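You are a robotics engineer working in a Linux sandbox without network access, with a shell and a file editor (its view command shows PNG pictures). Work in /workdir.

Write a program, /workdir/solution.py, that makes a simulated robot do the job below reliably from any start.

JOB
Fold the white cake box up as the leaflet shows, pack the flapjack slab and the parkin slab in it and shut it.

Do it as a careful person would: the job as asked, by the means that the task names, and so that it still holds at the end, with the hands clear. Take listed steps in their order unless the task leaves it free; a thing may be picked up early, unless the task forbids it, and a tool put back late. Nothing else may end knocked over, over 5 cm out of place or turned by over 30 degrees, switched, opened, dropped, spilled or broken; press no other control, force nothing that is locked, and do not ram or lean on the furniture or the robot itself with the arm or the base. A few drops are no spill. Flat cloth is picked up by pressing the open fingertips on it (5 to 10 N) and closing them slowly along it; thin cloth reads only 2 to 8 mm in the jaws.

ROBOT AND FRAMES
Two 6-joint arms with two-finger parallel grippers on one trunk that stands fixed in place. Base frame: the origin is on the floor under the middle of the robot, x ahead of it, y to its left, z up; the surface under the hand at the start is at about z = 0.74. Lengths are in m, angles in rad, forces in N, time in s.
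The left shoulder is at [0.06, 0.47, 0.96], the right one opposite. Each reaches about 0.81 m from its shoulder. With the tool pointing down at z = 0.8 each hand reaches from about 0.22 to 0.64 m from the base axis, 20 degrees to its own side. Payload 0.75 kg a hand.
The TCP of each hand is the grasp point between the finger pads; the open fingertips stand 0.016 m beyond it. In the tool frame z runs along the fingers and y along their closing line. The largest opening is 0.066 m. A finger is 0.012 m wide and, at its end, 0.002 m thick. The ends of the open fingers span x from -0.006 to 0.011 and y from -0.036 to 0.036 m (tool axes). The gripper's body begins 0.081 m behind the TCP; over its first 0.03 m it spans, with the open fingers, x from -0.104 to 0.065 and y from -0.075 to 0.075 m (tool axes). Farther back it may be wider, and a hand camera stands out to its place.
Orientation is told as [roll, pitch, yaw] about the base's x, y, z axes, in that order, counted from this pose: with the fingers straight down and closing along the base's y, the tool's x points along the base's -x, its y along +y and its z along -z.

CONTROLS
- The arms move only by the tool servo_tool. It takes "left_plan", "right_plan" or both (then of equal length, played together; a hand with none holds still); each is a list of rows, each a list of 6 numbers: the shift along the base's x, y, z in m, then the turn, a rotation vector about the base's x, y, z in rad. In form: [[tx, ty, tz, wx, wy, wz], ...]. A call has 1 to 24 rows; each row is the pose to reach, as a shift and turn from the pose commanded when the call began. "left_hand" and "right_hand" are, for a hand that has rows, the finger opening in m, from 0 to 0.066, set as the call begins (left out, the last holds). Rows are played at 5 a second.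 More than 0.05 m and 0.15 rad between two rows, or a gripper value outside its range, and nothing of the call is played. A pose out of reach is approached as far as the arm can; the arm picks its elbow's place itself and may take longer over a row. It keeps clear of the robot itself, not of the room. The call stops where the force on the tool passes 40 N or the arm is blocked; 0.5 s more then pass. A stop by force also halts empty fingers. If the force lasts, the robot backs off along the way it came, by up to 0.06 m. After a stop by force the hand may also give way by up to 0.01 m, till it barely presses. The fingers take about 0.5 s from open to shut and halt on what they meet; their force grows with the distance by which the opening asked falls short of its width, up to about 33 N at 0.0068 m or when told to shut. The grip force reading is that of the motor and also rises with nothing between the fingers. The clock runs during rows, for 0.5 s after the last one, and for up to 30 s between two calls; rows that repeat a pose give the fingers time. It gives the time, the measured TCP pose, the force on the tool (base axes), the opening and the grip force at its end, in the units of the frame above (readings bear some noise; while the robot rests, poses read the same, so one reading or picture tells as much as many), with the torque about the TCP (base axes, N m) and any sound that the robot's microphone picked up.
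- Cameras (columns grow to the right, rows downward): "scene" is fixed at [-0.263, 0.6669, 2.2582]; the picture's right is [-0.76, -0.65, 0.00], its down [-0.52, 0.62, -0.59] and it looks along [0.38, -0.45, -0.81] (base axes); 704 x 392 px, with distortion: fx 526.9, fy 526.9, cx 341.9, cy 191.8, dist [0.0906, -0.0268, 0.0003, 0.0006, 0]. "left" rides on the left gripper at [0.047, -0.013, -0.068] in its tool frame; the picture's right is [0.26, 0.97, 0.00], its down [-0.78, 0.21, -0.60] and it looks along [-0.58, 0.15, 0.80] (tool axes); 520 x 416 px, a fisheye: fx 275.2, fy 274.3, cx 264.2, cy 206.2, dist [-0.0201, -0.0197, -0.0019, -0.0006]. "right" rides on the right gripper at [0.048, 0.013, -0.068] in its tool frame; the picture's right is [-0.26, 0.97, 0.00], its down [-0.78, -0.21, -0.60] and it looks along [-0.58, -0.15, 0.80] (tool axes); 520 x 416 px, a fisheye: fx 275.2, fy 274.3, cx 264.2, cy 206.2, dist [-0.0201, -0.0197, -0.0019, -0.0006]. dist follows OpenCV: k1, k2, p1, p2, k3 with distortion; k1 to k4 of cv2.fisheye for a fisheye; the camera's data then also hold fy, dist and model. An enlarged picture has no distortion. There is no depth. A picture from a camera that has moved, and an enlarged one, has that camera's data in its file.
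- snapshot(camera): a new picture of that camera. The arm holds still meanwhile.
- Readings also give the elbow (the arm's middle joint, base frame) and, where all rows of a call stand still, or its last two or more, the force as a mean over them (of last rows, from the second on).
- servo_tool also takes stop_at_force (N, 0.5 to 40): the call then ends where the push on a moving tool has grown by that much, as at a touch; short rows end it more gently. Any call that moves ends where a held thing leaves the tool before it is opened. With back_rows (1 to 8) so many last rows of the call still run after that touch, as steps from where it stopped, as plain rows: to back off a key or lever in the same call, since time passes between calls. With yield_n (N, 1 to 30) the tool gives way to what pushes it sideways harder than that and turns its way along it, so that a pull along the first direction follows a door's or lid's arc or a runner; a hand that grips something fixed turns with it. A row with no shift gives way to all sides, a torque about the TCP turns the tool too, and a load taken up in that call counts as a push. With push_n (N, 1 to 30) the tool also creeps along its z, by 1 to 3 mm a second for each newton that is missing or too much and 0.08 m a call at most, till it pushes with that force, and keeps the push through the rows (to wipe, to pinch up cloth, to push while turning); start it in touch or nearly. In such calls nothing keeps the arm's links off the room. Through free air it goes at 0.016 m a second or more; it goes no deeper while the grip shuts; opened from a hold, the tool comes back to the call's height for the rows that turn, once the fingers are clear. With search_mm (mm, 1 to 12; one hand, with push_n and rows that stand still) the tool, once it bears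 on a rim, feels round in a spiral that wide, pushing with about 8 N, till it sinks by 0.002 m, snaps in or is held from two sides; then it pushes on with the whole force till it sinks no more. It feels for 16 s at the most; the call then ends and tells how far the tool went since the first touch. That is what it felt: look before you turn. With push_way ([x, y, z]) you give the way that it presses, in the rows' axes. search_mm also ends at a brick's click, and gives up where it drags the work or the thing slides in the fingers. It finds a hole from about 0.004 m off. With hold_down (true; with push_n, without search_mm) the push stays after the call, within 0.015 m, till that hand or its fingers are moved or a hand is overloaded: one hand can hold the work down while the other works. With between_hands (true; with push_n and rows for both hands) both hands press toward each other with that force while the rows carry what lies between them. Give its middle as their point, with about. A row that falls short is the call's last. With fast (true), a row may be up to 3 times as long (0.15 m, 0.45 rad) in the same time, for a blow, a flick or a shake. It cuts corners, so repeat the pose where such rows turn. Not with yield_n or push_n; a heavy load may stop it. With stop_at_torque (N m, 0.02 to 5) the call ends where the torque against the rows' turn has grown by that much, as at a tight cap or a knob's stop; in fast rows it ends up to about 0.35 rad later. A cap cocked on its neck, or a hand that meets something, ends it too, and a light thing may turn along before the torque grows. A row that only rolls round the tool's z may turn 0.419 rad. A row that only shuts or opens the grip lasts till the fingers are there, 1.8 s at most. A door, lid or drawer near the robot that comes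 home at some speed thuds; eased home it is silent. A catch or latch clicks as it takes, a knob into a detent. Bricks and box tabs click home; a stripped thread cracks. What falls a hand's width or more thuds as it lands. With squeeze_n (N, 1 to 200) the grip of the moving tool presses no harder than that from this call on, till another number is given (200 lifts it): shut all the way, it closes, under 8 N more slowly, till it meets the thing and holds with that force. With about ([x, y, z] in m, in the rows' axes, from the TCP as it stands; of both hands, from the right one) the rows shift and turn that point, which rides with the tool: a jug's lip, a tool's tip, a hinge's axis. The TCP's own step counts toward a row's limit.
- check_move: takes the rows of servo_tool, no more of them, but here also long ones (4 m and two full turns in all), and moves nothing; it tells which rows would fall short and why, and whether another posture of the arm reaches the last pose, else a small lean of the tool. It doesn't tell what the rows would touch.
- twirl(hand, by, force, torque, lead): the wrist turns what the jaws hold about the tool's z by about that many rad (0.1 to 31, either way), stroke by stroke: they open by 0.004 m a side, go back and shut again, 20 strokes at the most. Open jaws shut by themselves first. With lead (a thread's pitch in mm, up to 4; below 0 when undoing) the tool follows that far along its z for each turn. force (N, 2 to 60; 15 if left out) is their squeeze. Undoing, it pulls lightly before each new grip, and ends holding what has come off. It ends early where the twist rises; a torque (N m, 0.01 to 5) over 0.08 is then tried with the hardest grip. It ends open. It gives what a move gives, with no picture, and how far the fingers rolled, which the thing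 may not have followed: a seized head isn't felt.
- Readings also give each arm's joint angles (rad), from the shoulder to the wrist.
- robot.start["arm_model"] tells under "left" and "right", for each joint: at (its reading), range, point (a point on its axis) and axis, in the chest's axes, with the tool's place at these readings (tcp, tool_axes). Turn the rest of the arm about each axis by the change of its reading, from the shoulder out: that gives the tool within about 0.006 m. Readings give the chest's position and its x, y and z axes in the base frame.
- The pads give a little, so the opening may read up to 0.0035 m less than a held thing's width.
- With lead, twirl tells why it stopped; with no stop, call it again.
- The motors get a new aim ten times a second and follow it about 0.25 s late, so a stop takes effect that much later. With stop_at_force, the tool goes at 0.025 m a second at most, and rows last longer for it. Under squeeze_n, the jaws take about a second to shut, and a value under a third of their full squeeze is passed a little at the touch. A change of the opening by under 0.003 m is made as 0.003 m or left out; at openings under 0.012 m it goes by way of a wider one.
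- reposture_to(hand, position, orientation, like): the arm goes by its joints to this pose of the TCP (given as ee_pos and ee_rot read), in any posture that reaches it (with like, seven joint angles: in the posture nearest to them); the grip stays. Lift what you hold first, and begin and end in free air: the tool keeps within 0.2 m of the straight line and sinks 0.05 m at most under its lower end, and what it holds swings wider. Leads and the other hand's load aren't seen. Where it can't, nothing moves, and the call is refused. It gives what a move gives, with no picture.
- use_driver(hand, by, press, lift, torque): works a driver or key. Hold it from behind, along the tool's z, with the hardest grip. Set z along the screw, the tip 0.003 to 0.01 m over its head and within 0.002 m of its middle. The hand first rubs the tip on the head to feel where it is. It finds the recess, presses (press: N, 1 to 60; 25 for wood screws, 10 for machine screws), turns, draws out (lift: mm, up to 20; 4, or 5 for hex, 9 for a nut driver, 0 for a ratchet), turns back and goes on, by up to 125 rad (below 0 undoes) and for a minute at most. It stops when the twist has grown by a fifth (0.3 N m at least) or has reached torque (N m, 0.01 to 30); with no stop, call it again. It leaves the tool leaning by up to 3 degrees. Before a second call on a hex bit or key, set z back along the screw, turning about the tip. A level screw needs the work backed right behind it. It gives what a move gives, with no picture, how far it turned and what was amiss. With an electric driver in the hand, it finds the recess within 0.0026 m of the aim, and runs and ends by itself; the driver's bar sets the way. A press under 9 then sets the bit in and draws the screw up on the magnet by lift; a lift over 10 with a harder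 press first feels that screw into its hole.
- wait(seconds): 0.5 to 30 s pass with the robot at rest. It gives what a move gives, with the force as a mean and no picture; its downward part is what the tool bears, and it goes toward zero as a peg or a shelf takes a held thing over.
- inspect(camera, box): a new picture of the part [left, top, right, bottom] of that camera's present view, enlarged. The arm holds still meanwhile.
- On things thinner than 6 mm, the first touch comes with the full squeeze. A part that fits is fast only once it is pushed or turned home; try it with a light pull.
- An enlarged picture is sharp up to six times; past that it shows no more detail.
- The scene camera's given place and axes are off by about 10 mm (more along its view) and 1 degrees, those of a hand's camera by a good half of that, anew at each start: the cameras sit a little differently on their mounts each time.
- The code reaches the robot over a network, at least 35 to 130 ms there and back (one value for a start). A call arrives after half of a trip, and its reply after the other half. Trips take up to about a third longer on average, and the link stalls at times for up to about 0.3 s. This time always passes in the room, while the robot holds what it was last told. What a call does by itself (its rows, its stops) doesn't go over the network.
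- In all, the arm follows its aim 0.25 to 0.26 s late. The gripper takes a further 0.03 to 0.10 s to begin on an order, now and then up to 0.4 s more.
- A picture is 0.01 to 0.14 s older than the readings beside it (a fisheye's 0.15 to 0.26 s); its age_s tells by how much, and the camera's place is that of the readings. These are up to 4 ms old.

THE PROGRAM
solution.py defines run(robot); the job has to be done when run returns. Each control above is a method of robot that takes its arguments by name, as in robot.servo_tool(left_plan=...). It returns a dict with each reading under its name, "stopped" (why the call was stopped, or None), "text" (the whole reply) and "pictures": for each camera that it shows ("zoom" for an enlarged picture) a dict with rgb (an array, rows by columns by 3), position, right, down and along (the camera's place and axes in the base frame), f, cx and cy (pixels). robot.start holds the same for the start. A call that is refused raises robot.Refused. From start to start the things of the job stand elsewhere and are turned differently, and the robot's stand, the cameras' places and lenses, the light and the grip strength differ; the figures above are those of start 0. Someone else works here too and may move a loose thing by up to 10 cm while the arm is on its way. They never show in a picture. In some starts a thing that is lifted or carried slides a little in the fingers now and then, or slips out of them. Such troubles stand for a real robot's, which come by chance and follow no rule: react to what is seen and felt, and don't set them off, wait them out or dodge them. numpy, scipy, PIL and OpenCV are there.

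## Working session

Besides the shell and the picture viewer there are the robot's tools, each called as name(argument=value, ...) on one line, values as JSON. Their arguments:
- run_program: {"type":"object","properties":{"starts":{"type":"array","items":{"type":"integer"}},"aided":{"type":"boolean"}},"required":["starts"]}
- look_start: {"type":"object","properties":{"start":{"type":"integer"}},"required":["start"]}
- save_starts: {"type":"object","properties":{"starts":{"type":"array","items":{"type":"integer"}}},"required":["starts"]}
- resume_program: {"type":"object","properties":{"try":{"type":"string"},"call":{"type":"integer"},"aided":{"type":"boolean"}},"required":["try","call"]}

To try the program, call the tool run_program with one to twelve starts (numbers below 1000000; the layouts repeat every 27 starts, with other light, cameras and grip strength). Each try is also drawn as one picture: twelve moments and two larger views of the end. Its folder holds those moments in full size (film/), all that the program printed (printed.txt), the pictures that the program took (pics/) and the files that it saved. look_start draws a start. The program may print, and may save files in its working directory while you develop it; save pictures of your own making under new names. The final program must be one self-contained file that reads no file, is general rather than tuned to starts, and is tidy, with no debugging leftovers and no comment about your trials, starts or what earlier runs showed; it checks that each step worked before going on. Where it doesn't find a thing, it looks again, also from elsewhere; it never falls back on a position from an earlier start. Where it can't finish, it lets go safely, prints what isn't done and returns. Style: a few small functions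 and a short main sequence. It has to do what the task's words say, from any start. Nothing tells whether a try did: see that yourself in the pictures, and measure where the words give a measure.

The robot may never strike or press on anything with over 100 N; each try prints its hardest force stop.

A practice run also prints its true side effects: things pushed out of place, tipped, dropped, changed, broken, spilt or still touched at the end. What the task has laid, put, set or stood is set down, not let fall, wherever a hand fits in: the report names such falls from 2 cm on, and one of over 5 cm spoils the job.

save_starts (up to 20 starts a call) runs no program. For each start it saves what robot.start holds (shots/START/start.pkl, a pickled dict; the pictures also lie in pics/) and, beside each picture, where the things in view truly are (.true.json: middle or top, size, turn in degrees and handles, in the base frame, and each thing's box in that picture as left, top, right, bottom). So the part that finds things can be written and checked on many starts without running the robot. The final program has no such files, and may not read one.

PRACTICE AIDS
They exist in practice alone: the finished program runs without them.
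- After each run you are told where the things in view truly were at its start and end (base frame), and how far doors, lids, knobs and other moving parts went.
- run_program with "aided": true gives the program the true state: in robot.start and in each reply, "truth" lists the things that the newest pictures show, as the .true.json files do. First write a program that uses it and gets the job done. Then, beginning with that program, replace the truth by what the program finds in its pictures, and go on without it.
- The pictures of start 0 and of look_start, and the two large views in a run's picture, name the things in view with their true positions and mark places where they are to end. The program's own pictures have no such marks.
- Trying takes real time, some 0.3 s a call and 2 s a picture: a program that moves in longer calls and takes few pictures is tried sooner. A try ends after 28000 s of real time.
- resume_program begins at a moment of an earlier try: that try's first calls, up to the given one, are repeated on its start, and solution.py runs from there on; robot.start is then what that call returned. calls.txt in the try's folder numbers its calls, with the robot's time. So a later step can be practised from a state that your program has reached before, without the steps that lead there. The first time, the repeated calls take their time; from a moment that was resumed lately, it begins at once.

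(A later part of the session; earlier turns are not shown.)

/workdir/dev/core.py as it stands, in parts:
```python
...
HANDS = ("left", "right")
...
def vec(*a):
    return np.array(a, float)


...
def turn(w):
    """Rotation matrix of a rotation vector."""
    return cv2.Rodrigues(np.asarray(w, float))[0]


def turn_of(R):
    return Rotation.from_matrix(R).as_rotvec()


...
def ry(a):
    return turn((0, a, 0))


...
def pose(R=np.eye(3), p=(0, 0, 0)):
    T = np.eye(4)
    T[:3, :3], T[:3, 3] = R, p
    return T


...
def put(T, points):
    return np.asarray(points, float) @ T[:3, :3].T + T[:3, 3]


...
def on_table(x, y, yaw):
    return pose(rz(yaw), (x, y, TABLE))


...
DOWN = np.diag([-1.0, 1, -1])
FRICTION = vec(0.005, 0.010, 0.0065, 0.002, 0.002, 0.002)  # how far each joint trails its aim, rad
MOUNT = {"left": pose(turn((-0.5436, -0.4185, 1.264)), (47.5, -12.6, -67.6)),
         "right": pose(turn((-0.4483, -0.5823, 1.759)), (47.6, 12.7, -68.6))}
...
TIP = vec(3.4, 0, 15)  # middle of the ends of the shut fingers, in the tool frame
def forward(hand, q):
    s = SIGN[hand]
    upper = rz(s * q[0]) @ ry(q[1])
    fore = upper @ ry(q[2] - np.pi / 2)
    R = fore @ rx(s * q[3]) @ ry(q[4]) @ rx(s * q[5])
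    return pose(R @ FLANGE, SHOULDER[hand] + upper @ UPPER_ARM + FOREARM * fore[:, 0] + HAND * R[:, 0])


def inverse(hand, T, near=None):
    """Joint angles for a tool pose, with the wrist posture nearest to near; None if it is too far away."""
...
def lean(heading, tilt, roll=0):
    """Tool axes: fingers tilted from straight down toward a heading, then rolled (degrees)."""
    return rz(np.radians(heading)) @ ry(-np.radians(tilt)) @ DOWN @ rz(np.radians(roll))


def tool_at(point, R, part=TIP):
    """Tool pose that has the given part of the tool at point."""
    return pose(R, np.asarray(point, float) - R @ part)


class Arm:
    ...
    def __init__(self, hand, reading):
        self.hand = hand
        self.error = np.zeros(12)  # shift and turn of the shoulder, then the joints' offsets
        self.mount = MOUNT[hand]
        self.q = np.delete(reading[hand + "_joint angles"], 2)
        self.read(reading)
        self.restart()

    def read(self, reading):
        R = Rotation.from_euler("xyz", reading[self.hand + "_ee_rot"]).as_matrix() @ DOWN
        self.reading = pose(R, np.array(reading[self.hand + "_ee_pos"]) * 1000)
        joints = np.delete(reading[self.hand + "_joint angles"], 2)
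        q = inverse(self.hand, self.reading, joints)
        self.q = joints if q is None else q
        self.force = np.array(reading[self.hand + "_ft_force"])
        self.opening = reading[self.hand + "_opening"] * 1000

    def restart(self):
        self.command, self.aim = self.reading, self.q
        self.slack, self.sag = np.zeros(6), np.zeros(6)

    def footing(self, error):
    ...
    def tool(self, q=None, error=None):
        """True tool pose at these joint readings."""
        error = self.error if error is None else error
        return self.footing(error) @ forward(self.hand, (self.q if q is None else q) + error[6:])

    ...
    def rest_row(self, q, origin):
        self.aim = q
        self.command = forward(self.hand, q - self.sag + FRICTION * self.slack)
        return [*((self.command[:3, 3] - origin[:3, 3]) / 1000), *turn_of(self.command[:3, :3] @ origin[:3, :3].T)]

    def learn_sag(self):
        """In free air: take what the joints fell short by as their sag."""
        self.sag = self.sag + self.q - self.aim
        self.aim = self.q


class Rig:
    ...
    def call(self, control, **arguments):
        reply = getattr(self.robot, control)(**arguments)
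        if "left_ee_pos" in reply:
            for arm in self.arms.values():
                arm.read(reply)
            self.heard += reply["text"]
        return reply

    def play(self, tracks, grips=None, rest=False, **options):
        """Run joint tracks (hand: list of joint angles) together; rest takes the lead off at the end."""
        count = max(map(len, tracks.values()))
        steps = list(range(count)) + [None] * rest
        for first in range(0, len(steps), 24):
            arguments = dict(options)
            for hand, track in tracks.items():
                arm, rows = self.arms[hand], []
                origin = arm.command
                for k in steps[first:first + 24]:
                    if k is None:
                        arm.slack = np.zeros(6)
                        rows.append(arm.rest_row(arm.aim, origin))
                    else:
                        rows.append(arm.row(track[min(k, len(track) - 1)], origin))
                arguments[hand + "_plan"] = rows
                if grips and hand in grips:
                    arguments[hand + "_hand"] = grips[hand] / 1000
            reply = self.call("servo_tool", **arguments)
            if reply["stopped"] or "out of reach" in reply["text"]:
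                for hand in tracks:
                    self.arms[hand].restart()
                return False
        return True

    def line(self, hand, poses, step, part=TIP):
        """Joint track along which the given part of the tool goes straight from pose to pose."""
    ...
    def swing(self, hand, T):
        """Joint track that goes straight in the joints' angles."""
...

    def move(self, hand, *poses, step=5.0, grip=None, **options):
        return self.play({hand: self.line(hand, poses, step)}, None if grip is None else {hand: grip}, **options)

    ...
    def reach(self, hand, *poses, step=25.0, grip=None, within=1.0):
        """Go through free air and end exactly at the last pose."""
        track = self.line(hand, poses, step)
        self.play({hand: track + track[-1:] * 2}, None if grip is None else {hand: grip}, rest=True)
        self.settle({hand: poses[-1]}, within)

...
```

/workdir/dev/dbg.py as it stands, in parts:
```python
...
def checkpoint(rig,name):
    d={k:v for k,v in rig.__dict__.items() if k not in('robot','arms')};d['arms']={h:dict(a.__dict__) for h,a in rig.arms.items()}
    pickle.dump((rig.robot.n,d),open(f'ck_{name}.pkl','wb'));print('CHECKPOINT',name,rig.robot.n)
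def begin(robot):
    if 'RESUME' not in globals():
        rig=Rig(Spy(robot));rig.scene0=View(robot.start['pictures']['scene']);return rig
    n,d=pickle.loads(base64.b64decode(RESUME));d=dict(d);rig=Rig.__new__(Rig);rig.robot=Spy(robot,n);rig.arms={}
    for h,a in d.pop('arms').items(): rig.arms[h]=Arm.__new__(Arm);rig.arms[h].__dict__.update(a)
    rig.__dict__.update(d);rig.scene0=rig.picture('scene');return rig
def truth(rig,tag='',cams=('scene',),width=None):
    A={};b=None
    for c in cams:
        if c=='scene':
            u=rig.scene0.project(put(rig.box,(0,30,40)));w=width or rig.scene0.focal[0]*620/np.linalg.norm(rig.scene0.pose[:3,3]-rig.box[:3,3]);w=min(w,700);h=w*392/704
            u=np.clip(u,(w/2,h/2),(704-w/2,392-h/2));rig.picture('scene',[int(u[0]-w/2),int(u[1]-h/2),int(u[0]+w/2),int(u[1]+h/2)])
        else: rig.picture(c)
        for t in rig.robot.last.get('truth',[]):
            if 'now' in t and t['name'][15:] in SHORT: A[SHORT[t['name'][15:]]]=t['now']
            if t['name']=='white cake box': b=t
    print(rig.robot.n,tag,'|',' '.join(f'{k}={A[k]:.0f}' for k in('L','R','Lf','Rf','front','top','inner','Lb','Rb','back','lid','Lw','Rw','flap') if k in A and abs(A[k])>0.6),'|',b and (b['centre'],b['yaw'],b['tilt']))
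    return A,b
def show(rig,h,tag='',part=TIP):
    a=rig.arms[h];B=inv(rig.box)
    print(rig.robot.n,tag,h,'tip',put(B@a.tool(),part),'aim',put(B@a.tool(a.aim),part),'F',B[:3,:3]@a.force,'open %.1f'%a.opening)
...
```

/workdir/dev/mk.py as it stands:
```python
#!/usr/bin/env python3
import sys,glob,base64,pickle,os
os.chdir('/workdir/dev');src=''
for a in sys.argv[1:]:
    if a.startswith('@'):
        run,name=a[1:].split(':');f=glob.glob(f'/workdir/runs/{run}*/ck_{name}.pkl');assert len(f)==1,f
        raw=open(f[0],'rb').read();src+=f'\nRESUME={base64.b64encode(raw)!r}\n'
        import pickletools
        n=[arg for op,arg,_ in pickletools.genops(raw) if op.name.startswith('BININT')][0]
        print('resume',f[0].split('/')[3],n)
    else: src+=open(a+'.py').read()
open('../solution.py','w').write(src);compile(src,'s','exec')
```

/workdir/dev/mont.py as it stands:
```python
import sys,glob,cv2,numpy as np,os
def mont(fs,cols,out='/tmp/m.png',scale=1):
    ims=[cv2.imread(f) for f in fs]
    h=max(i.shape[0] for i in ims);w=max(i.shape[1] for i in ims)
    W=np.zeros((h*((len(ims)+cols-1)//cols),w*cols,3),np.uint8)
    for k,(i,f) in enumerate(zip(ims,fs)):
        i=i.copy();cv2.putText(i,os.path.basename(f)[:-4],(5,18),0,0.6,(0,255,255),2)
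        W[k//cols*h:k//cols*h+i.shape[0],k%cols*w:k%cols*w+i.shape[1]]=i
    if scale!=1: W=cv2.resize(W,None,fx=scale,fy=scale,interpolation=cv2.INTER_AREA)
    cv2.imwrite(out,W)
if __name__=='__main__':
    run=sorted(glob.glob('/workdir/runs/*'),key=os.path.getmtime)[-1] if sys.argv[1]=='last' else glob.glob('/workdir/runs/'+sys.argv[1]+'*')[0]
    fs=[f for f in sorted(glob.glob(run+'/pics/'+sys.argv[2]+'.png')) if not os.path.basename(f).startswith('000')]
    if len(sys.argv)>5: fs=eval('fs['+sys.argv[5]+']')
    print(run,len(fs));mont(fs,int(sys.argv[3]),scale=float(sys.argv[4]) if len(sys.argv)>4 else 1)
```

```bash
cd /workdir/dev; cat > e6.py <<'EOF'
def finger(w,s): return vec(3.4,s*w/2,15)
@guarded
def run(rig):
    B=rig.box
    truth(rig,'start')
    # left holds
    R=lean(-80,40,0);T=lambda z:B@tool_at((0,45,z),R)
    rig.play({'left':rig.swing('left',T(80))},{'left':40});rig.reach('left',T(14));rig.move('left',T(1));show(rig,'left')
    # right lifts the right side with the inner face of its far finger
    R=lean(90,25,0);w=50
    s=1 if R[0,1]>0 else -1
    part=vec(8.3,s*w/2,15) if (R@vec(1,0,0))[2]<0 else vec(-1.5,s*w/2,15)
    print(R,part)
    w=20;part[1]=s*w/2
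    def P(x,z,y=-10): return B@tool_at((x,y,z),R,part)
    rig.play({'right':rig.swing('right',P(140,80))},{'right':w});rig.reach('right',P(155,10));show(rig,'right','',part)
    truth(rig,'pre',('scene','right','left'))
EOF
python3 - <<'EOF'
exec(open('core.py').read())
np.set_printoptions(precision=2,suppress=True)
print(lean(90,25,0),lean(90,35,90))
EOF
```

```text
[[-0.   -1.    0.  ]
 [-0.91  0.    0.42]
 [-0.42  0.   -0.91]] [[-1.   -0.    0.  ]
 [ 0.    0.82  0.57]
 [-0.    0.57 -0.82]]
```

```bash
cd /workdir/dev; cat > e6.py <<'EOF'
@guarded
def run(rig):
    B=rig.box
    truth(rig,'start')
    R=lean(-80,40,0);T=lambda z:B@tool_at((0,45,z),R)
    rig.play({'left':rig.swing('left',T(80))},{'left':40});rig.reach('left',T(14));rig.move('left',T(1));show(rig,'left')
    w=30;R=ry(np.radians(15))@lean(90,30,0);part=vec(8.3,-w/2,15)
    def P(x,z,y=-20): return B@tool_at((x,y,z),R,part)
    rig.play({'right':rig.swing('right',P(140,80))},{'right':w});rig.reach('right',P(137,12));show(rig,'right','',part)
    truth(rig,'pre',('scene','right'))
    rig.move('right',P(137,-0.5));show(rig,'right','',part)
    for x in (132,130,128,126): rig.move('right',P(x,-0.5));show(rig,'right','',part)
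    truth(rig,'touch',('scene','right'))
    for a in (5,10,20,30,45,60):
        a=np.radians(a);r=48.5-3
        rig.move('right',P(81.5+r*np.cos(a),r*np.sin(a)),step=3);show(rig,'right','',part);truth(rig,'',('right',))
    truth(rig,'',('scene',))
    rig.move('right',P(140,45));truth(rig,'free',('scene','right'))
    rig.call('wait',seconds=10);truth(rig,'10s',('right',))
EOF
./mk.py core see flat dbg @008:cal e6
```

```text
resume 008_start11 36
```

resume_program(try="008_start11", call=36, aided=true)

```text
start 11: the program ran to its end; ended at 131 s after 42 calls; force stops 0; side effects: bake box is still touched; picture: runs/009_start11/film.png
truly, at the start (base frame, m): white cake box middle [0.336, 0.004, 0.741], turned 1.0 degrees; flapjack slab middle [0.413, -0.319, 0.75], turned -60.0 degrees; white cake box inside top [0.336, 0.006, 0.743], turned 1.0 degrees; parkin slab middle [0.545, 0.309, 0.75], turned 88.0 degrees; white cake box back wall middle [0.333, 0.105, 0.741], turned to -0.0 degrees (shut 90.0, open 0.0); white cake box lid middle [0.331, 0.2, 0.741], turned to 0.0 degrees (shut 90.0, open 0.0); white cake box left back ear middle [0.228, 0.102, 0.741], turned to 0.0 degrees (shut 90.0, open 0.0); white cake box right back ear middle [0.439, 0.107, 0.741], turned to 0.0 degrees (shut 90.0, open 0.0); white cake box left lid wing middle [0.236, 0.201, 0.741], turned to 0.0 degrees (shut 90.0, open 0.0); white cake box right lid wing middle [0.427, 0.206, 0.741], turned to 0.0 degrees (shut 90.0, open 0.0); white cake box lid flap middle [0.329, 0.291, 0.741], turned to 0.0 degrees (shut 90.0, open 0.0); white cake box left side middle [0.23, 0.002, 0.741], turned to -0.0 degrees (shut 90.0, open 0.0); white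 cake box right side middle [0.441, 0.007, 0.741], turned to -0.0 degrees (shut 90.0, open 0.0); white cake box left front ear middle [0.232, -0.101, 0.741], turned to -0.0 degrees (shut 90.0, open 0.0); white cake box front wall middle [0.338, -0.097, 0.741], turned to -0.0 degrees (shut 90.0, open 0.0); white cake box wall top middle [0.338, -0.124, 0.741], turned to -0.0 degrees (shut 90.0, open 0.0)
truly, at the end (base frame, m): white cake box middle [0.337, 0.0, 0.741], turned 1.0 degrees; flapjack slab middle [0.413, -0.319, 0.75], turned -60.0 degrees; white cake box inside top [0.337, 0.001, 0.743], turned 1.0 degrees; parkin slab middle [0.545, 0.309, 0.75], turned 88.0 degrees; white cake box back wall middle [0.336, 0.1, 0.741], turned to 0.0 degrees (shut 90.0, open 0.0); white cake box right side middle [0.443, 0.001, 0.742], turned to 0.8 degrees (shut 90.0, open 0.0); white cake box left back ear middle [0.23, 0.098, 0.742], turned to 0.0 degrees (shut 90.0, open 0.0); white cake box right front ear middle [0.445, -0.101, 0.742], turned to 0.0 degrees (shut 90.0, open 0.0); white cake box right back ear middle [0.441, 0.102, 0.742], turned to 0.0 degrees (shut 90.0, open 0.0); white cake box left side middle [0.232, -0.002, 0.742], turned to 0.0 degrees (shut 90.0, open 0.0); white cake box lid middle [0.334, 0.196, 0.741], turned to -0.0 degrees (shut 90.0, open 0.0); white cake box front wall middle [0.339, -0.101, 0.742], turned to 0.0 degrees (shut 90.0, open 0.0); white cake box left lid wing middle [0.239, 0.197, 0.742], turned to 0.0 degrees (shut 90.0, open 0.0); white cake box right lid wing middle [0.429, 0.2, 0.742], turned to 0.0 degrees (shut 90.0, open 0.0); white cake box wall top middle [0.339, -0.128, 0.742], turned to -0.0 degrees (shut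 90.0, open 0.0); white cake box left front ear middle [0.234, -0.104, 0.742], turned to -0.0 degrees (shut 90.0, open 0.0)
truly, parts that move: white cake box back wall turns from 90 (shut) to 0 (open) degrees: -0 at the start, -0 to -0 on the way, 0 at the end; white cake box lid turns from 90 (shut) to 0 (open) degrees: 0 at the start, 0 to 0 on the way, -0 at the end; white cake box left back ear turns from 90 (shut) to 0 (open) degrees: 0 at the start, 0 to 0 on the way, 0 at the end; white cake box right back ear turns from 90 (shut) to 0 (open) degrees: 0 at the start, 0 to 0 on the way, 0 at the end; white cake box left lid wing turns from 90 (shut) to 0 (open) degrees: 0 at the start, 0 to 0 on the way, 0 at the end; white cake box right lid wing turns from 90 (shut) to 0 (open) degrees: 0 at the start, 0 to 0 on the way, 0 at the end; white cake box lid flap turns from 90 (shut) to 0 (open) degrees: 0 at the start, 0 to 0 on the way, 0 at the end; white cake box left side turns from 90 (shut) to 0 (open) degrees: -0 at the start, -0 to -0 on the way, 0 at the end
38 start |  | ([0.336, 0.004, 0.741], 1.0, 0)
45  left tip [ 1.  42.6  6.6] aim [-0. 45.  1.] F [-3.1  4.1  8.8] open 40.0
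51  right tip [136.9 -21.4  11.1] aim [137. -20.  12.] F [-3.1 -3.  -0.8] open 30.0
53 pre |  | ([0.337, 0.001, 0.741], 1.0, 0)
54  right tip [139.5 -19.4   5.2] aim [137.  -20.   -0.5] F [-5.  -4.4  2. ] open 30.0
55  right tip [133.7 -21.8   0.4] aim [132.  -20.   -0.5] F [10.4  7.  -3.2] open 30.0
56  right tip [133.3 -21.9   0.3] aim [130.  -20.   -0.5] F [ 8.4  5.9 -2.8] open 30.1
57  right tip [131.9 -22.1   0.2] aim [128.  -20.   -0.5] F [ 9.   7.1 -3.3] open 30.1
58  right tip [130.4 -23.    0.3] aim [126.  -20.   -0.5] F [10.5  6.9 -2.9] open 30.4
60 touch |  | ([0.337, 0.0, 0.741], 1.0, 0)
61  right tip [129.7 -23.3   3.5] aim [126.8 -20.    4. ] F [ 2.  -0.  -3.7] open 30.0
62  | R=1 | ([0.337, 0.0, 0.741], 1.0, 0)
63  right tip [126.9 -22.8   6.1] aim [126.3 -20.    7.9] F [ 7.   3.8 -3.8] open 30.0
64  | R=1 | ([0.337, 0.0, 0.741], 1.0, 0)
65  right tip [124.6 -21.   13.4] aim [124.3 -20.   15.6] F [ 7.9  6.  -4. ] open 30.0
66  | R=1 | ([0.337, 0.0, 0.741], 1.0, 0)
67  right tip [121.9 -20.6  21. ] aim [120.9 -20.   22.7] F [ 7.5  5.7 -3.4] open 30.0
68  | R=1 | ([0.337, 0.0, 0.741], 1.0, 0)
69  right tip [114.2 -20.9  31.1] aim [113.7 -20.   32.2] F [ 8.   7.4 -3.6] open 30.0
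70  | R=1 | ([0.337, 0.0, 0.741], 1.0, 0)
71  right tip [105.3 -21.4  38.1] aim [104.2 -20.   39.4] F [ 7.5  5.5 -3.3] open 30.0
72  | R=1 | ([0.337, 0.0, 0.741], 1.0, 0)
73  | R=1 | ([0.337, 0.0, 0.741], 1.0, 0)
76 free | R=1 | ([0.337, 0.0, 0.741], 1.0, 0)
78 10s | R=1 | ([0.337, 0.0, 0.741], 1.0, 0)
```

```bash
cd /workdir/dev; ls ../runs/009_start11/pics | tr '\n' ' '; python3 mont.py last '*' 3 0.7 2:11
```

```text
050_scene.json 050_scene.png 051_zoom.json 051_zoom.png 069_zoom.json 069_zoom.png 070_right.json 070_right.png 077_zoom.json 077_zoom.png 078_right.json 078_right.png 080_right.json 080_right.png 082_right.json 082_right.png 084_right.json 084_right.png 086_right.json 086_right.png 089_right.json 089_right.png 091_right.json 091_right.png 092_zoom.json 092_zoom.png 094_zoom.json 094_zoom.png 095_right.json 095_right.png 098_right.json 098_right.png /workdir/runs/009_start11 9
```

View /tmp/m.png

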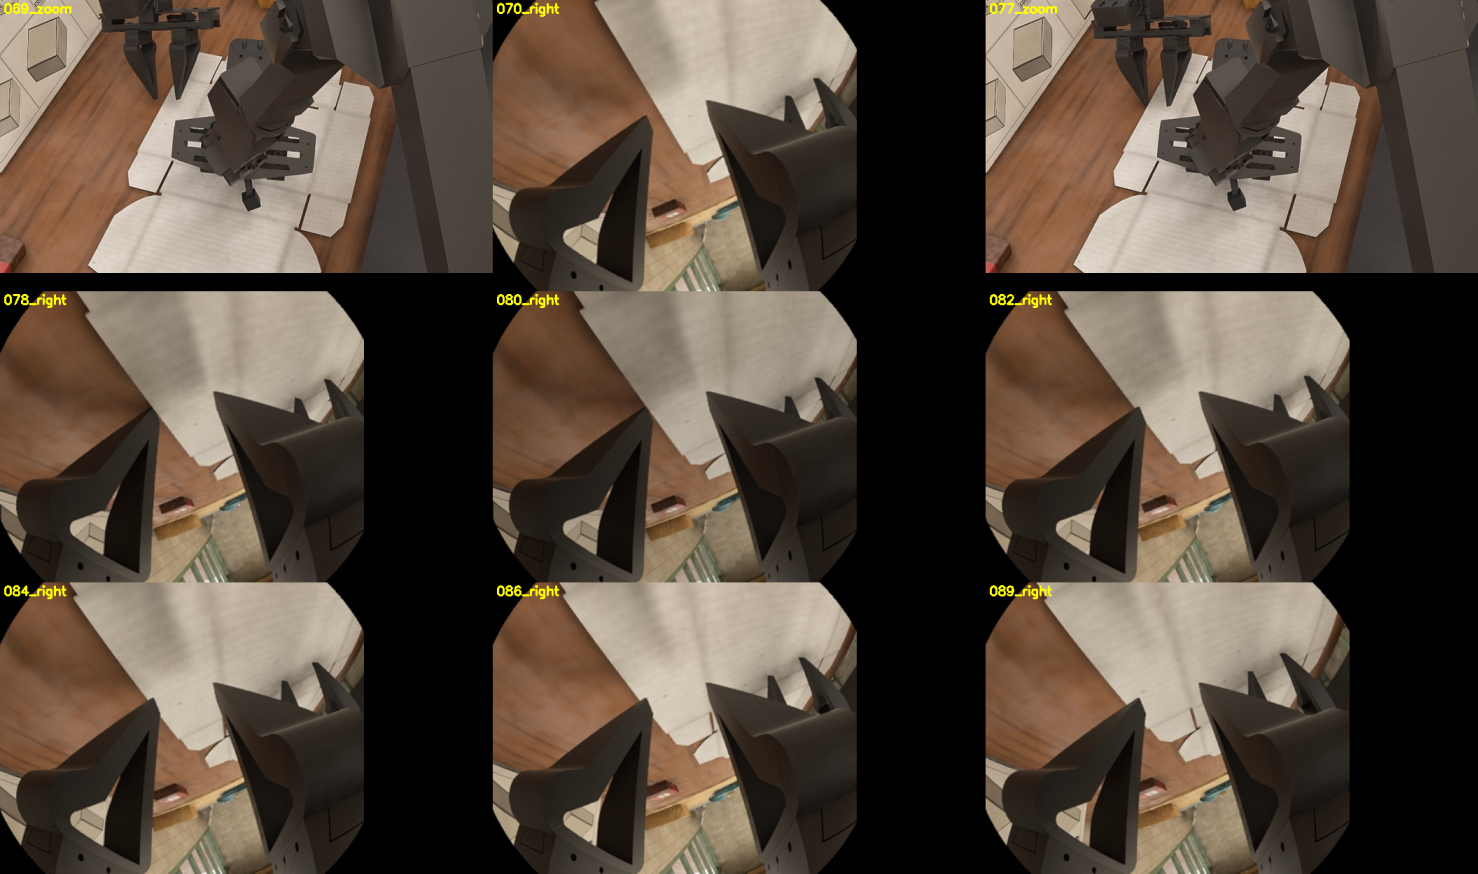

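```bash
cd /workdir/dev; cat > stiff.py <<'EOF'
exec(open('core.py').read())
import pickle,glob,sys
np.set_printoptions(precision=2,suppress=True,linewidth=200)
def jac(h,q,part=(0,0,0)):
    T=forward(h,q);J=np.zeros((6,6))
    for k in range(6):
        d=np.zeros(6);d[k]=1e-5;U=forward(h,q+d)
        J[:3,k]=(put(U,part)-put(T,part))/1e-5/1000;J[3:,k]=turn_of(U[:3,:3]@T[:3,:3].T)/1e-5
    return J
def reading(r,h):
    return pose(Rotation.from_euler("xyz", r[h+"_ee_rot"]).as_matrix() @ DOWN,np.array(r[h+"_ee_pos"])*1000)
st=pickle.load(open('../shots/11/start.pkl','rb'))
log=[e for e in pickle.load(open('../runs/008_start11/log.pkl','rb'))]
log2=[e for e in log if e[0]<=36]+pickle.load(open('../runs/009_start11/log.pkl','rb'))
D={h:[] for h in HANDS}
for L,lo in((log,0),(log2,37)):
  C={h:reading(st,h) for h in HANDS}
  for n,name,k,r in L:
    if name!='servo_tool': continue
    for h in HANDS:
        if h+'_plan' in k:
            x=np.array(k[h+'_plan'][-1]);C[h]=pose(turn(x[3:])@C[h][:3,:3],C[h][:3,3]+x[:3]*1000)
            if r['stopped']: C[h]=reading(r,h);continue
            q=inverse(h,reading(r,h),np.delete(r[h+'_joint angles'],2));qc=inverse(h,C[h],q)
            tau=jac(h,q).T@np.r_[r[h+'_ft_force'],r[h+'_moment']]
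            if n>=lo: D[h].append(np.r_[n,(qc-q)*1000,tau])
for h in HANDS:
    A=np.array(D[h]);print(h)
    for a in A: print(int(a[0]),a[1:7],a[7:])
    for k in range(6):
        p=np.polyfit(A[:,1+k]/1000,-A[:,7+k],1);print(k,p,np.std(np.polyval(p,A[:,1+k]/1000)+A[:,7+k]))
EOF
python3 stiff.py
```

```text
left
1 [  8.74   6.96  15.75 -16.05 -23.45  10.24] [ 0.07 -0.08 -0.44  0.05 -0.14  0.02]
3 [  1.97   2.69  -5.71 -27.43  -9.28  22.59] [-0.11  0.29  0.2  -0.02  0.04  0.04]
5 [  4.34   4.24 -15.79 -20.01   0.57  16.43] [ 0.25  0.46  0.84 -0.08  0.39 -0.02]
7 [ -1.62   8.51 -20.61   1.8   15.94  -9.57] [ 0.11  0.09 -0.05  0.04  0.02  0.02]
9 [ 16.22 -20.47   7.62 -27.52 -45.96  20.12] [-0.39  1.54  0.95 -0.06  0.07  0.08]
10 [ -6.55 -25.19  21.73   2.1  -48.43  -9.8 ] [ 0.6   0.29 -1.05  0.08 -0.81  0.09]
11 [-12.83 -15.54  15.63   3.79 -52.34  -1.71] [0.21 0.83 0.88 0.22 0.21 0.06]
13 [  7.46   3.6    5.04 -56.87 -26.44  66.1 ] [-0.19  0.08  0.83 -0.13  0.56 -0.12]
14 [ 12.03  -6.45  12.1  -50.72 -28.8   59.08] [ 0.1  -0.41 -0.14 -0.03  0.01 -0.04]
16 [ -2.65 -10.22  22.52  52.34 -62.39 -52.38] [-0.28  0.8   0.52 -0.05  0.06  0.03]
18 [  2.16 -24.04  34.06   3.56 -63.69  -2.49] [ 0.1  -0.03  0.01  0.01  0.09 -0.07]
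20 [  1.31  -6.34  18.46 -19.35 -13.42  14.68] [ 0.04  0.41 -0.85  0.06 -0.9  -0.02]
21 [  7.64  -2.63  15.87 -21.59 -14.44  22.18] [-0.18 -0.1  -1.1  -0.1  -0.6  -0.07]
38 [ 13.02  10.02 -15.37 -41.29 -22.04  44.06] [-0.02  0.21  1.64 -0.14  0.94 -0.01]
39 [  8.62   1.27 -12.14 -66.89 -15.52  70.93] [ 0.36 -0.01  0.31  0.04  0.16  0.03]
40 [ 10.59  -0.25  -7.42 -56.98 -19.61  63.4 ] [-0.08  0.18  0.24 -0.    0.12  0.02]
41 [ 12.05  -1.59  -8.9  -76.82 -15.16  78.49] [ 0.03 -0.1  -1.    0.06 -0.43  0.01]
42 [ 16.9   12.83 -16.74 -63.85 -17.36  73.88] [-0.4  -0.26  1.24 -0.1   0.6  -0.01]
43 [ 15.9   10.69 -13.88 -55.83 -22.47  64.03] [-0.16 -0.43  1.16 -0.12  0.7  -0.04]
44 [ 15.37  10.82 -15.07 -53.55 -20.82  61.47] [-0.22 -0.15  1.32 -0.2   0.73 -0.1 ]
45 [ 15.03  14.2  -14.64 -53.93 -20.54  57.4 ] [-0.01 -0.94  0.74 -0.05  0.57 -0.01]
46 [ 15.64  17.42 -12.96 -55.87 -23.01  58.26] [ 0.25 -1.82  0.28  0.05  0.52  0.03]
47 [ 15.03  21.34 -13.18 -53.71 -22.12  56.11] [ 0.13 -3.44  0.01  0.06  0.57  0.03]
48 [ 15.88  23.72 -11.54 -57.22 -21.6   58.77] [ 0.36 -4.83 -0.01  0.13  0.79  0.07]
49 [ 15.87  29.16 -11.91 -59.03 -19.59  60.72] [ 0.67 -5.15 -0.45  0.13  0.67  0.02]
50 [ 14.66  33.61 -10.28 -53.49 -18.37  51.83] [ 0.2  -6.05 -0.56  0.07  0.71  0.01]
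51 [ 15.99  41.1  -10.2  -59.8  -18.99  59.89] [-0.02 -8.11 -1.33  0.14  0.53  0.06]
52 [ 11.1  -14.23  -6.57 -57.75 -10.14  61.17] [-0.18  0.52 -1.03  0.02 -0.69 -0.01]
53 [  0.61   1.23   8.77 -19.94 -10.22  10.02] [-0.01  0.05 -0.69 -0.   -0.56  0.03]
39 [ 13.13  10.09  -2.2   17.43 -34.31 -13.17] [-0.33 -0.71 -0.15  0.01 -0.    0.  ]
40 [  9.12   3.1   -4.12  71.02 -23.63 -55.28] [ 0.23 -0.33  0.08 -0.03  0.09 -0.02]
41 [ 10.81  -0.3   -1.85  88.8  -24.49 -76.72] [ 0.06  0.27  0.18 -0.03  0.01 -0.01]
42 [ 12.56  -2.44  -3.31  77.19 -22.01 -69.74] [ 0.02  0.55 -0.17  0.04 -0.08  0.02]
43 [ 11.78  -2.58  -3.48  74.48 -25.43 -67.41] [-0.13  0.28 -0.31  0.07 -0.1   0.03]
44 [ 10.79  -2.77  -3.96  62.09 -28.23 -55.31] [ 0.68  0.2  -0.5   0.08  0.14  0.03]
45 [ 12.85  17.71  -7.6   88.16 -26.51 -80.67] [ 0.22 -3.34 -0.3  -0.04  0.62 -0.05]
0 [ 5.9  -0.11] 0.26031250281886337
1 [118.12   0.32] 1.1890057377559282
2 [15.42 -0.01] 0.7163577843899206
3 [-0.12 -0.01] 0.08725970899030021
4 [-0.2  -0.16] 0.47093773867935507
5 [ 0.08 -0.  ] 0.046200492035354146
right
1 [ 16.75  -3.34  14.54 -25.84 -17.54  16.32] [ 0.23 -0.36 -1.57  0.28 -0.67  0.05]
22 [  7.55   0.38 -17.48 -32.3    0.67  33.31] [ 0.31  0.28  0.98  0.05  0.57 -0.02]
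24 [  7.52   4.26 -22.34 -24.18  -2.01  17.52] [ 0.3   0.88  1.3  -0.2   0.57 -0.03]
26 [  3.35  11.45 -34.01 -12.92  18.03   7.43] [-0.33 -0.6  -1.04  0.13 -0.43  0.02]
28 [ 13.47   2.47  -1.41 -40.62 -28.35  26.69] [-0.87  0.7   2.    0.01  1.26  0.07]
29 [  9.87  -8.46   6.23 -36.51 -32.86  35.22] [-0.19  0.87  1.02  0.09  0.41 -0.  ]
31 [ -4.22 -10.7   11.79  42.44 -55.85 -40.29] [-0.24  0.61  0.44 -0.1   0.07 -0.01]
33 [  2.69 -22.85  30.2    1.03 -63.43  -3.7 ] [0.26 0.47 1.17 0.05 0.74 0.06]
35 [ 18.07  -6.16  18.64 -24.6  -18.77  33.98] [-0.16 -0.33 -1.65 -0.1  -0.95 -0.06]
36 [ 19.37  -1.46  18.92 -24.56 -23.06  33.67] [ 0.14 -0.12 -0.19 -0.03 -0.09 -0.07]
54 [  8.71  30.85 -20.52 -12.46  -7.06  12.68] [-0.46 -0.77 -0.76  0.14 -0.13  0.04]
55 [  2.47  16.05 -23.69 -25.58  -8.05  25.65] [-0.32  0.41 -0.58  0.09 -0.43 -0.01]
56 [  9.58  14.39 -27.57 -23.44 -10.55  25.73] [ 0.27  0.65  0.88 -0.27  0.08 -0.08]
57 [  6.69  14.15 -25.48 -31.26  -8.4   28.15] [ 0.07  0.13  0.4  -0.05  0.04  0.02]
58 [  9.5   13.61 -28.18 -21.67 -12.41  23.8 ] [ 0.1   0.5   0.72 -0.17 -0.01 -0.01]
59 [  7.61  12.65 -22.11 -28.95  -8.51  27.77] [-0.03  0.07  0.41 -0.13  0.01 -0.04]
60 [  7.86  21.74 -26.16 -16.32 -10.08  14.83] [ 0.47 -0.38  0.88 -0.17  0.58 -0.01]
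61 [  6.73  21.87 -25.06  -6.96 -10.02  -1.49] [-0.13 -0.6   0.54 -0.17  0.29 -0.02]
62 [  6.62  22.55 -25.94  -6.46 -10.36   2.6 ] [ 0.41 -0.13  0.99 -0.2   0.5   0.  ]
63 [  6.12  22.45 -25.73  -7.95 -10.84   3.47] [ 0.22 -0.13  0.93 -0.18  0.44  0.02]
64 [  6.4   21.44 -26.28  -9.41 -10.94   3.02] [ 0.38 -0.34  0.77 -0.09  0.54  0.05]
65 [  7.05  26.64 -27.16  -6.09 -12.85   4.15] [-0.33 -2.53  1.32 -0.25  1.01  0.07]
66 [ 10.45  30.46 -27.35  -2.16 -21.05   3.69] [-0.43 -3.95  2.01 -0.52  1.54 -0.02]
67 [ 13.91  37.62 -29.23   1.81 -29.41   5.72] [-0.93 -5.67  2.36 -0.56  2.09  0.07]
68 [ 14.69  46.44 -32.6    7.02 -32.61   1.98] [-1.19 -7.1   3.08 -0.72  2.62  0.07]
70 [  7.59 -19.58   1.63 -10.    -0.09  11.07] [-0.41  0.69 -0.62  0.06 -0.64 -0.03]
71 [  7.68 -17.27  -0.09  -8.24   4.81  12.66] [ 0.05  0.55  0.51  0.03 -0.1  -0.05]
46 [  8.08   5.98 -22.18 -14.35 -27.28  -4.82] [ 1.29  0.75  2.1  -0.14  2.01  0.  ]
47 [  6.33  -0.33  -9.58 -17.08 -26.49   7.26] [ 0.28 -1.4   0.01  0.1   0.75 -0.06]
48 [  8.12  -7.55  -5.59 -12.42 -24.33   3.44] [ 0.14 -0.52 -0.64  0.24 -0.37  0.02]
49 [  5.22 -16.31   0.87  -9.33 -30.72   0.24] [ 0.33  0.89  0.93 -0.21  0.53 -0.01]
50 [  6.19 -23.68   4.81 -14.72 -30.93   1.84] [-0.06  0.5  -0.34 -0.05 -0.66  0.01]
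51 [  7.08 -21.65  -1.22 -12.04 -29.45   3.24] [ 0.1   1.23  1.34 -0.31  0.76 -0.01]
54 [  6.37  -3.14  -3.3   -9.96 -30.03  -1.64] [ 0.43  0.12  1.22 -0.15  1.3   0.01]
55 [ 15.22 -35.9   19.72  -9.33 -42.27  -6.05] [-1.72 -0.5  -2.42 -0.01 -2.41 -0.02]
56 [ 16.88 -36.01  19.09 -11.17 -36.71  -3.15] [-1.36 -0.31 -1.97  0.01 -2.    0.02]
57 [ 17.89 -37.66  22.18 -10.71 -38.42  -3.27] [-1.07 -0.22 -2.14  0.1  -2.15  0.  ]
58 [ 19.25 -36.71  21.15  -9.19 -39.17  -2.21] [-1.88 -0.69 -2.61  0.04 -2.45  0.02]
61 [ 15.72 -36.7    4.33 -10.85 -35.67   4.56] [-0.91  1.77  0.55 -0.46 -0.47 -0.06]
63 [ 14.61 -36.2   11.41 -13.65 -34.29   5.36] [-1.6   0.7  -1.12 -0.28 -1.67 -0.01]
65 [ 13.13 -40.09  17.19 -15.88 -33.91   8.97] [-1.13  0.44 -1.67 -0.02 -2.02 -0.06]
67 [ 13.51 -43.85  25.98 -14.21 -41.98   7.7 ] [-1.11  0.24 -1.71  0.06 -1.93 -0.03]
69 [ 12.5  -41.7   25.41  -7.17 -46.3    3.84] [-0.62  0.33 -1.93  0.18 -2.02 -0.03]
71 [ 13.71 -36.36  12.99 -10.13 -34.32   2.34] [-1.28  0.51 -1.6  -0.   -1.77  0.06]
74 [  2.75 -14.58  10.02 -13.11 -37.73   5.93] [ 1.24  0.87  2.3  -0.09  2.18  0.  ]
0 [84.95 -0.56] 0.5711964317067789
1 [37.5   0.41] 1.346338317378998
2 [42.91  0.06] 1.1389184734132614
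3 [4.9  0.15] 0.1937592384733397
4 [-14.81  -0.29] 1.238799922746032
5 [ 0.77 -0.01] 0.038819168409374834
```

```bash
cd /workdir/dev; python3 - <<'EOF'
s=open('core.py').read()
s=s.replace('''MOUNT = {"left"''','''STIFFNESS = vec(160, 265, 280, 40, 85, 20) * 1000  # N mm per rad
MOUNT = {"left"''')
s=s.replace('''        self.slack, self.sag = np.zeros(6), np.zeros(6)
''','''        self.slack, self.sag, self.push = np.zeros(6), np.zeros(6), np.zeros(3)
''')
s=s.replace('''        self.command = forward(self.hand, q - self.sag + FRICTION * self.slack)
''','''        self.command = forward(self.hand, q - self.sag + FRICTION * self.slack + self.strain(q))
''')
s=s.replace('''    def learn_sag(self):''','''    def strain(self, q):
        """How far the joints must be led for the fingertips to press with the force self.push."""
        if not self.push.any():
            return 0
        tip = put(forward(self.hand, q), TIP)
        return vec(*[(put(forward(self.hand, q + d), TIP) - tip) @ self.push for d in np.eye(6) * 1e-4]) * 1e4 / STIFFNESS

    def learn_sag(self):''')
s=s.replace('''    def move(self, hand, *poses, step=5.0, grip=None, **options):
''','''    def move(self, hand, *poses, step=5.0, grip=None, push=(0, 0, 0), **options):
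        self.arms[hand].push = vec(*push)
''')
s=s.replace('''        track = self.line(hand, poses, step)
        self.play({hand: track + track[-1:] * 2}''','''        track = self.line(hand, poses, step)
        self.arms[hand].push = np.zeros(3)
        self.play({hand: track + track[-1:] * 2}''')
open('core.py','w').write(s)
s=open('dbg.py').read()
s=s.replace("rig.arms[h].__dict__.update(a)","rig.arms[h].push=np.zeros(3);rig.arms[h].__dict__.update(a)")
s=s.replace("d={k:v for k,v in rig.__dict__.items() if k not in('robot','arms')}","d={k:v for k,v in rig.__dict__.items() if k not in('robot','arms','scene0')}")
s=s.replace("            if t['name']=='white cake box': b=t\n","            if t['name']=='white cake box': b=t;rig.true_box=on_table(t['centre'][0]*1000,t['centre'][1]*1000,np.radians(t['yaw']))\n")
open('dbg.py','w').write(s)
EOF
cat > e6.py <<'EOF'
@guarded
def run(rig):
    B=rig.box
    R=lean(-80,40,0);T=lambda z:B@tool_at((0,45,z),R)
    rig.play({'left':rig.swing('left',T(80))},{'left':40});rig.reach('left',T(14));rig.move('left',T(6));rig.move('left',T(6),push=(0,0,-12));show(rig,'left')
    w=30;R=ry(np.radians(15))@lean(90,30,0);part=vec(8.3,-w/2,15)
    def P(x,z,y=-20): return B@tool_at((x,y,z),R,part)
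    rig.play({'right':rig.swing('right',P(140,80))},{'right':w});rig.reach('right',P(137,12));show(rig,'right','',part)
    truth(rig,'pre',('right',));checkpoint(rig,'held')
    rig.move('right',P(137,0),P(130,0));show(rig,'right','',part)
    for f in (2,4,6): rig.move('right',P(130,0),push=(-f,0,0));show(rig,'right','',part)
    truth(rig,'touch',('right',))
    for a in (3,6,10,20,30,45,60):
        a=np.radians(a);r=48.5
        rig.move('right',P(81.5+r*np.cos(a),r*np.sin(a)),step=3,push=-6*vec(np.cos(a),0,np.sin(a)));show(rig,'right','',part);truth(rig,'',('right',))
    truth(rig,'',('scene',))
    rig.move('right',P(140,45));truth(rig,'free',('scene','right'))
    rig.call('wait',seconds=10);truth(rig,'10s',('right',))
EOF
./mk.py core see flat dbg @008:cal e6
```

```text
resume 008_start11 36
```

resume_program(try="008_start11", call=36, aided=true)

```text
start 11: the program ran to its end; ended at 133 s after 41 calls; force stops 0; side effects: bake box is still touched; picture: runs/010_start11/film.png
truly, at the start (base frame, m): white cake box middle [0.336, 0.004, 0.741], turned 1.0 degrees; flapjack slab middle [0.413, -0.319, 0.75], turned -60.0 degrees; white cake box inside top [0.336, 0.006, 0.743], turned 1.0 degrees; parkin slab middle [0.545, 0.309, 0.75], turned 88.0 degrees; white cake box back wall middle [0.333, 0.105, 0.741], turned to -0.0 degrees (shut 90.0, open 0.0); white cake box lid middle [0.331, 0.2, 0.741], turned to 0.0 degrees (shut 90.0, open 0.0); white cake box left back ear middle [0.228, 0.102, 0.741], turned to 0.0 degrees (shut 90.0, open 0.0); white cake box right back ear middle [0.439, 0.107, 0.741], turned to 0.0 degrees (shut 90.0, open 0.0); white cake box left lid wing middle [0.236, 0.201, 0.741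], turned to 0.0 degrees (shut 90.0, open 0.0); white cake box right lid wing middle [0.427, 0.206, 0.741], turned to 0.0 degrees (shut 90.0, open 0.0); white cake box lid flap middle [0.329, 0.291, 0.741], turned to 0.0 degrees (shut 90.0, open 0.0); white cake box left side middle [0.23, 0.002, 0.741], turned to -0.0 degrees (shut 90.0, open 0.0); white cake box right side middle [0.441, 0.007, 0.741], turned to -0.0 degrees (shut 90.0, open 0.0); white cake box left front ear middle [0.232, -0.101, 0.741], turned to -0.0 degrees (shut 90.0, open 0.0); white cake box front wall middle [0.338, -0.097, 0.741], turned to -0.0 degrees (shut 90.0, open 0.0); white cake box wall top middle [0.338, -0.124, 0.741], turned to -0.0 degrees (shut 90.0, open 0.0)
truly, at the end (base frame, m): white cake box middle [0.331, 0.003, 0.741], turned -1.0 degrees; flapjack slab middle [0.413, -0.319, 0.75], turned -60.0 degrees; white cake box inside top [0.331, 0.004, 0.743], turned -1.0 degrees; parkin slab middle [0.545, 0.309, 0.75], turned 88.0 degrees; white cake box back wall middle [0.332, 0.103, 0.741], turned to 0.0 degrees (shut 90.0, open 0.0); white cake box right side middle [0.436, 0.001, 0.742], turned to 0.2 degrees (shut 90.0, open 0.0); white cake box left back ear middle [0.227, 0.105, 0.742], turned to 0.0 degrees (shut 90.0, open 0.0); white cake box right front ear middle [0.434, -0.101, 0.742], turned to 0.0 degrees (shut 90.0, open 0.0); white cake box right back ear middle [0.438, 0.101, 0.742], turned to 0.0 degrees (shut 90.0, open 0.0); white cake box left side middle [0.225, 0.004, 0.742], turned to 0.0 degrees (shut 90.0, open 0.0); white cake box lid middle [0.334, 0.199, 0.742], turned to -0.0 degrees (shut 90.0, open 0.0); white cake box front wall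 middle [0.329, -0.098, 0.742], turned to -0.0 degrees (shut 90.0, open 0.0); white cake box left lid wing middle [0.239, 0.203, 0.742], turned to -0.0 degrees (shut 90.0, open 0.0); white cake box right lid wing middle [0.429, 0.2, 0.742], turned to 0.0 degrees (shut 90.0, open 0.0); white cake box wall top middle [0.329, -0.125, 0.742], turned to -0.0 degrees (shut 90.0, open 0.0); white cake box left front ear middle [0.223, -0.098, 0.742], turned to 0.0 degrees (shut 90.0, open 0.0)
truly, parts that move: white cake box back wall turns from 90 (shut) to 0 (open) degrees: -0 at the start, -0 to -0 on the way, 0 at the end; white cake box lid turns from 90 (shut) to 0 (open) degrees: 0 at the start, 0 to 0 on the way, -0 at the end; white cake box left back ear turns from 90 (shut) to 0 (open) degrees: 0 at the start, 0 to 0 on the way, 0 at the end; white cake box right back ear turns from 90 (shut) to 0 (open) degrees: 0 at the start, 0 to 0 on the way, 0 at the end; white cake box left lid wing turns from 90 (shut) to 0 (open) degrees: 0 at the start, 0 to 0 on the way, -0 at the end; white cake box right lid wing turns from 90 (shut) to 0 (open) degrees: 0 at the start, 0 to 0 on the way, 0 at the end; white cake box lid flap turns from 90 (shut) to 0 (open) degrees: 0 at the start, 0 to 0 on the way, 0 at the end; white cake box left side turns from 90 (shut) to 0 (open) degrees: -0 at the start, -0 to -0 on the way, 0 at the end
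45  left tip [ 0.4 44.8  6.2] aim [-0. 45.  6.] F [-0.2  0.2 10.1] open 40.0
51  right tip [135.9 -21.8  10.7] aim [137. -20.  12.] F [-1.3 -0.6 -1.2] open 30.0
52 pre |  | ([0.336, 0.004, 0.741], 1.0, 0)
CHECKPOINT held 52
53  right tip [133.4 -22.8   0. ] aim [130. -20.  -0.] F [ 9.9  6.6 -2.2] open 30.1
54  right tip [131.5 -22.    0.3] aim [130. -20.  -0.] F [11.1  6.8 -1.1] open 30.2
55  right tip [128.6 -21.3   0.5] aim [130. -20.  -0.] F [ 3.4  0.  -1.8] open 30.4
56  right tip [128.3 -21.4   0.6] aim [130. -20.  -0.] F [10.1  4.7 -1. ] open 30.6
57 touch |  | ([0.335, 0.004, 0.741], 1.0, 0)
58  right tip [127.3 -22.6   1. ] aim [129.9 -20.    2.5] F [ 0.2 -3.6 -1.5] open 30.8
59  | R=1 | ([0.334, 0.004, 0.741], 1.0, 0)
60  right tip [127.2 -22.7   1.3] aim [129.7 -20.    5.1] F [ 6.   2.7 -2.7] open 30.7
61  | R=1 | ([0.334, 0.004, 0.741], 1.0, 0)
62  right tip [125.9 -23.6   1.3] aim [129.3 -20.    8.4] F [10.7  3.9 -4.4] open 30.7
63  | R=1 | ([0.333, 0.004, 0.741], 0.0, 0)
64  right tip [124.1 -25.7   4.6] aim [127.1 -20.   16.6] F [11.8  6.4 -4.9] open 30.7
65  | R=5 | ([0.332, 0.003, 0.741], 0.0, 0)
66  right tip [108.7 -18.   11.5] aim [123.5 -20.   24.3] F [ 8.4  6.8 -2.7] open 30.0
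67  |  | ([0.331, 0.003, 0.741], -1.0, 0)
68  right tip [104.4 -20.8  19.8] aim [115.8 -20.   34.3] F [ 7.9  6.5 -2.8] open 30.0
69  |  | ([0.331, 0.003, 0.741], -1.0, 0)
70  right tip [ 96.9 -24.2  27.1] aim [105.7 -20.   42. ] F [ 8.1  7.1 -3.5] open 30.0
71  |  | ([0.331, 0.003, 0.741], -1.0, 0)
72  |  | ([0.331, 0.003, 0.741], -1.0, 0)
75 free |  | ([0.331, 0.003, 0.741], -1.0, 0)
77 10s |  | ([0.331, 0.003, 0.741], -1.0, 0)
```

```bash
cd /workdir/dev; cat > e7.py <<'EOF'
@guarded
def run(rig):
    B=rig.box
    rig.move('left',rig.arms['left'].tool(rig.arms['left'].aim),push=(0,0,-18));show(rig,'left')
    w=50;R=lean(122,52,90);part=vec(8.3,-w/2-1.8,15)
    def P(x,z,y=-30): return B@tool_at((x,y,z),R,part)
    rig.move('right',rig.arms['right'].tool()+pose(np.zeros((3,3)),(0,0,60))-pose(np.zeros((3,3))),step=20)
    rig.play({'right':rig.swing('right',P(140,70,-40))},{'right':w});rig.reach('right',P(137,10,-40));show(rig,'right','',part)
    truth(rig,'pre',('right',));checkpoint(rig,'wedge')
    rig.move('right',P(137,0,-40),push=(0,0,-2));show(rig,'right','',part)
    for x in (132,128,124,120,116):
        rig.move('right',P(x,0,-40+(137-x)*1.0),push=(0,0,-2));show(rig,'right','',part);truth(rig,'',('right',))
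    for a in (10,20,30,45,60,75):
        a=np.radians(a);r=33
        rig.move('right',P(81.5+r*np.cos(a),r*np.sin(a),-19),step=3);show(rig,'right','',part);truth(rig,'',('right',))
    truth(rig,'',('scene',))
    rig.move('right',P(135,30,-50));truth(rig,'free',('scene','right'))
    rig.call('wait',seconds=10);truth(rig,'10s',('right',))
EOF
./mk.py core see flat dbg @010:held e7
```

```text
resume 010_start11 52
```

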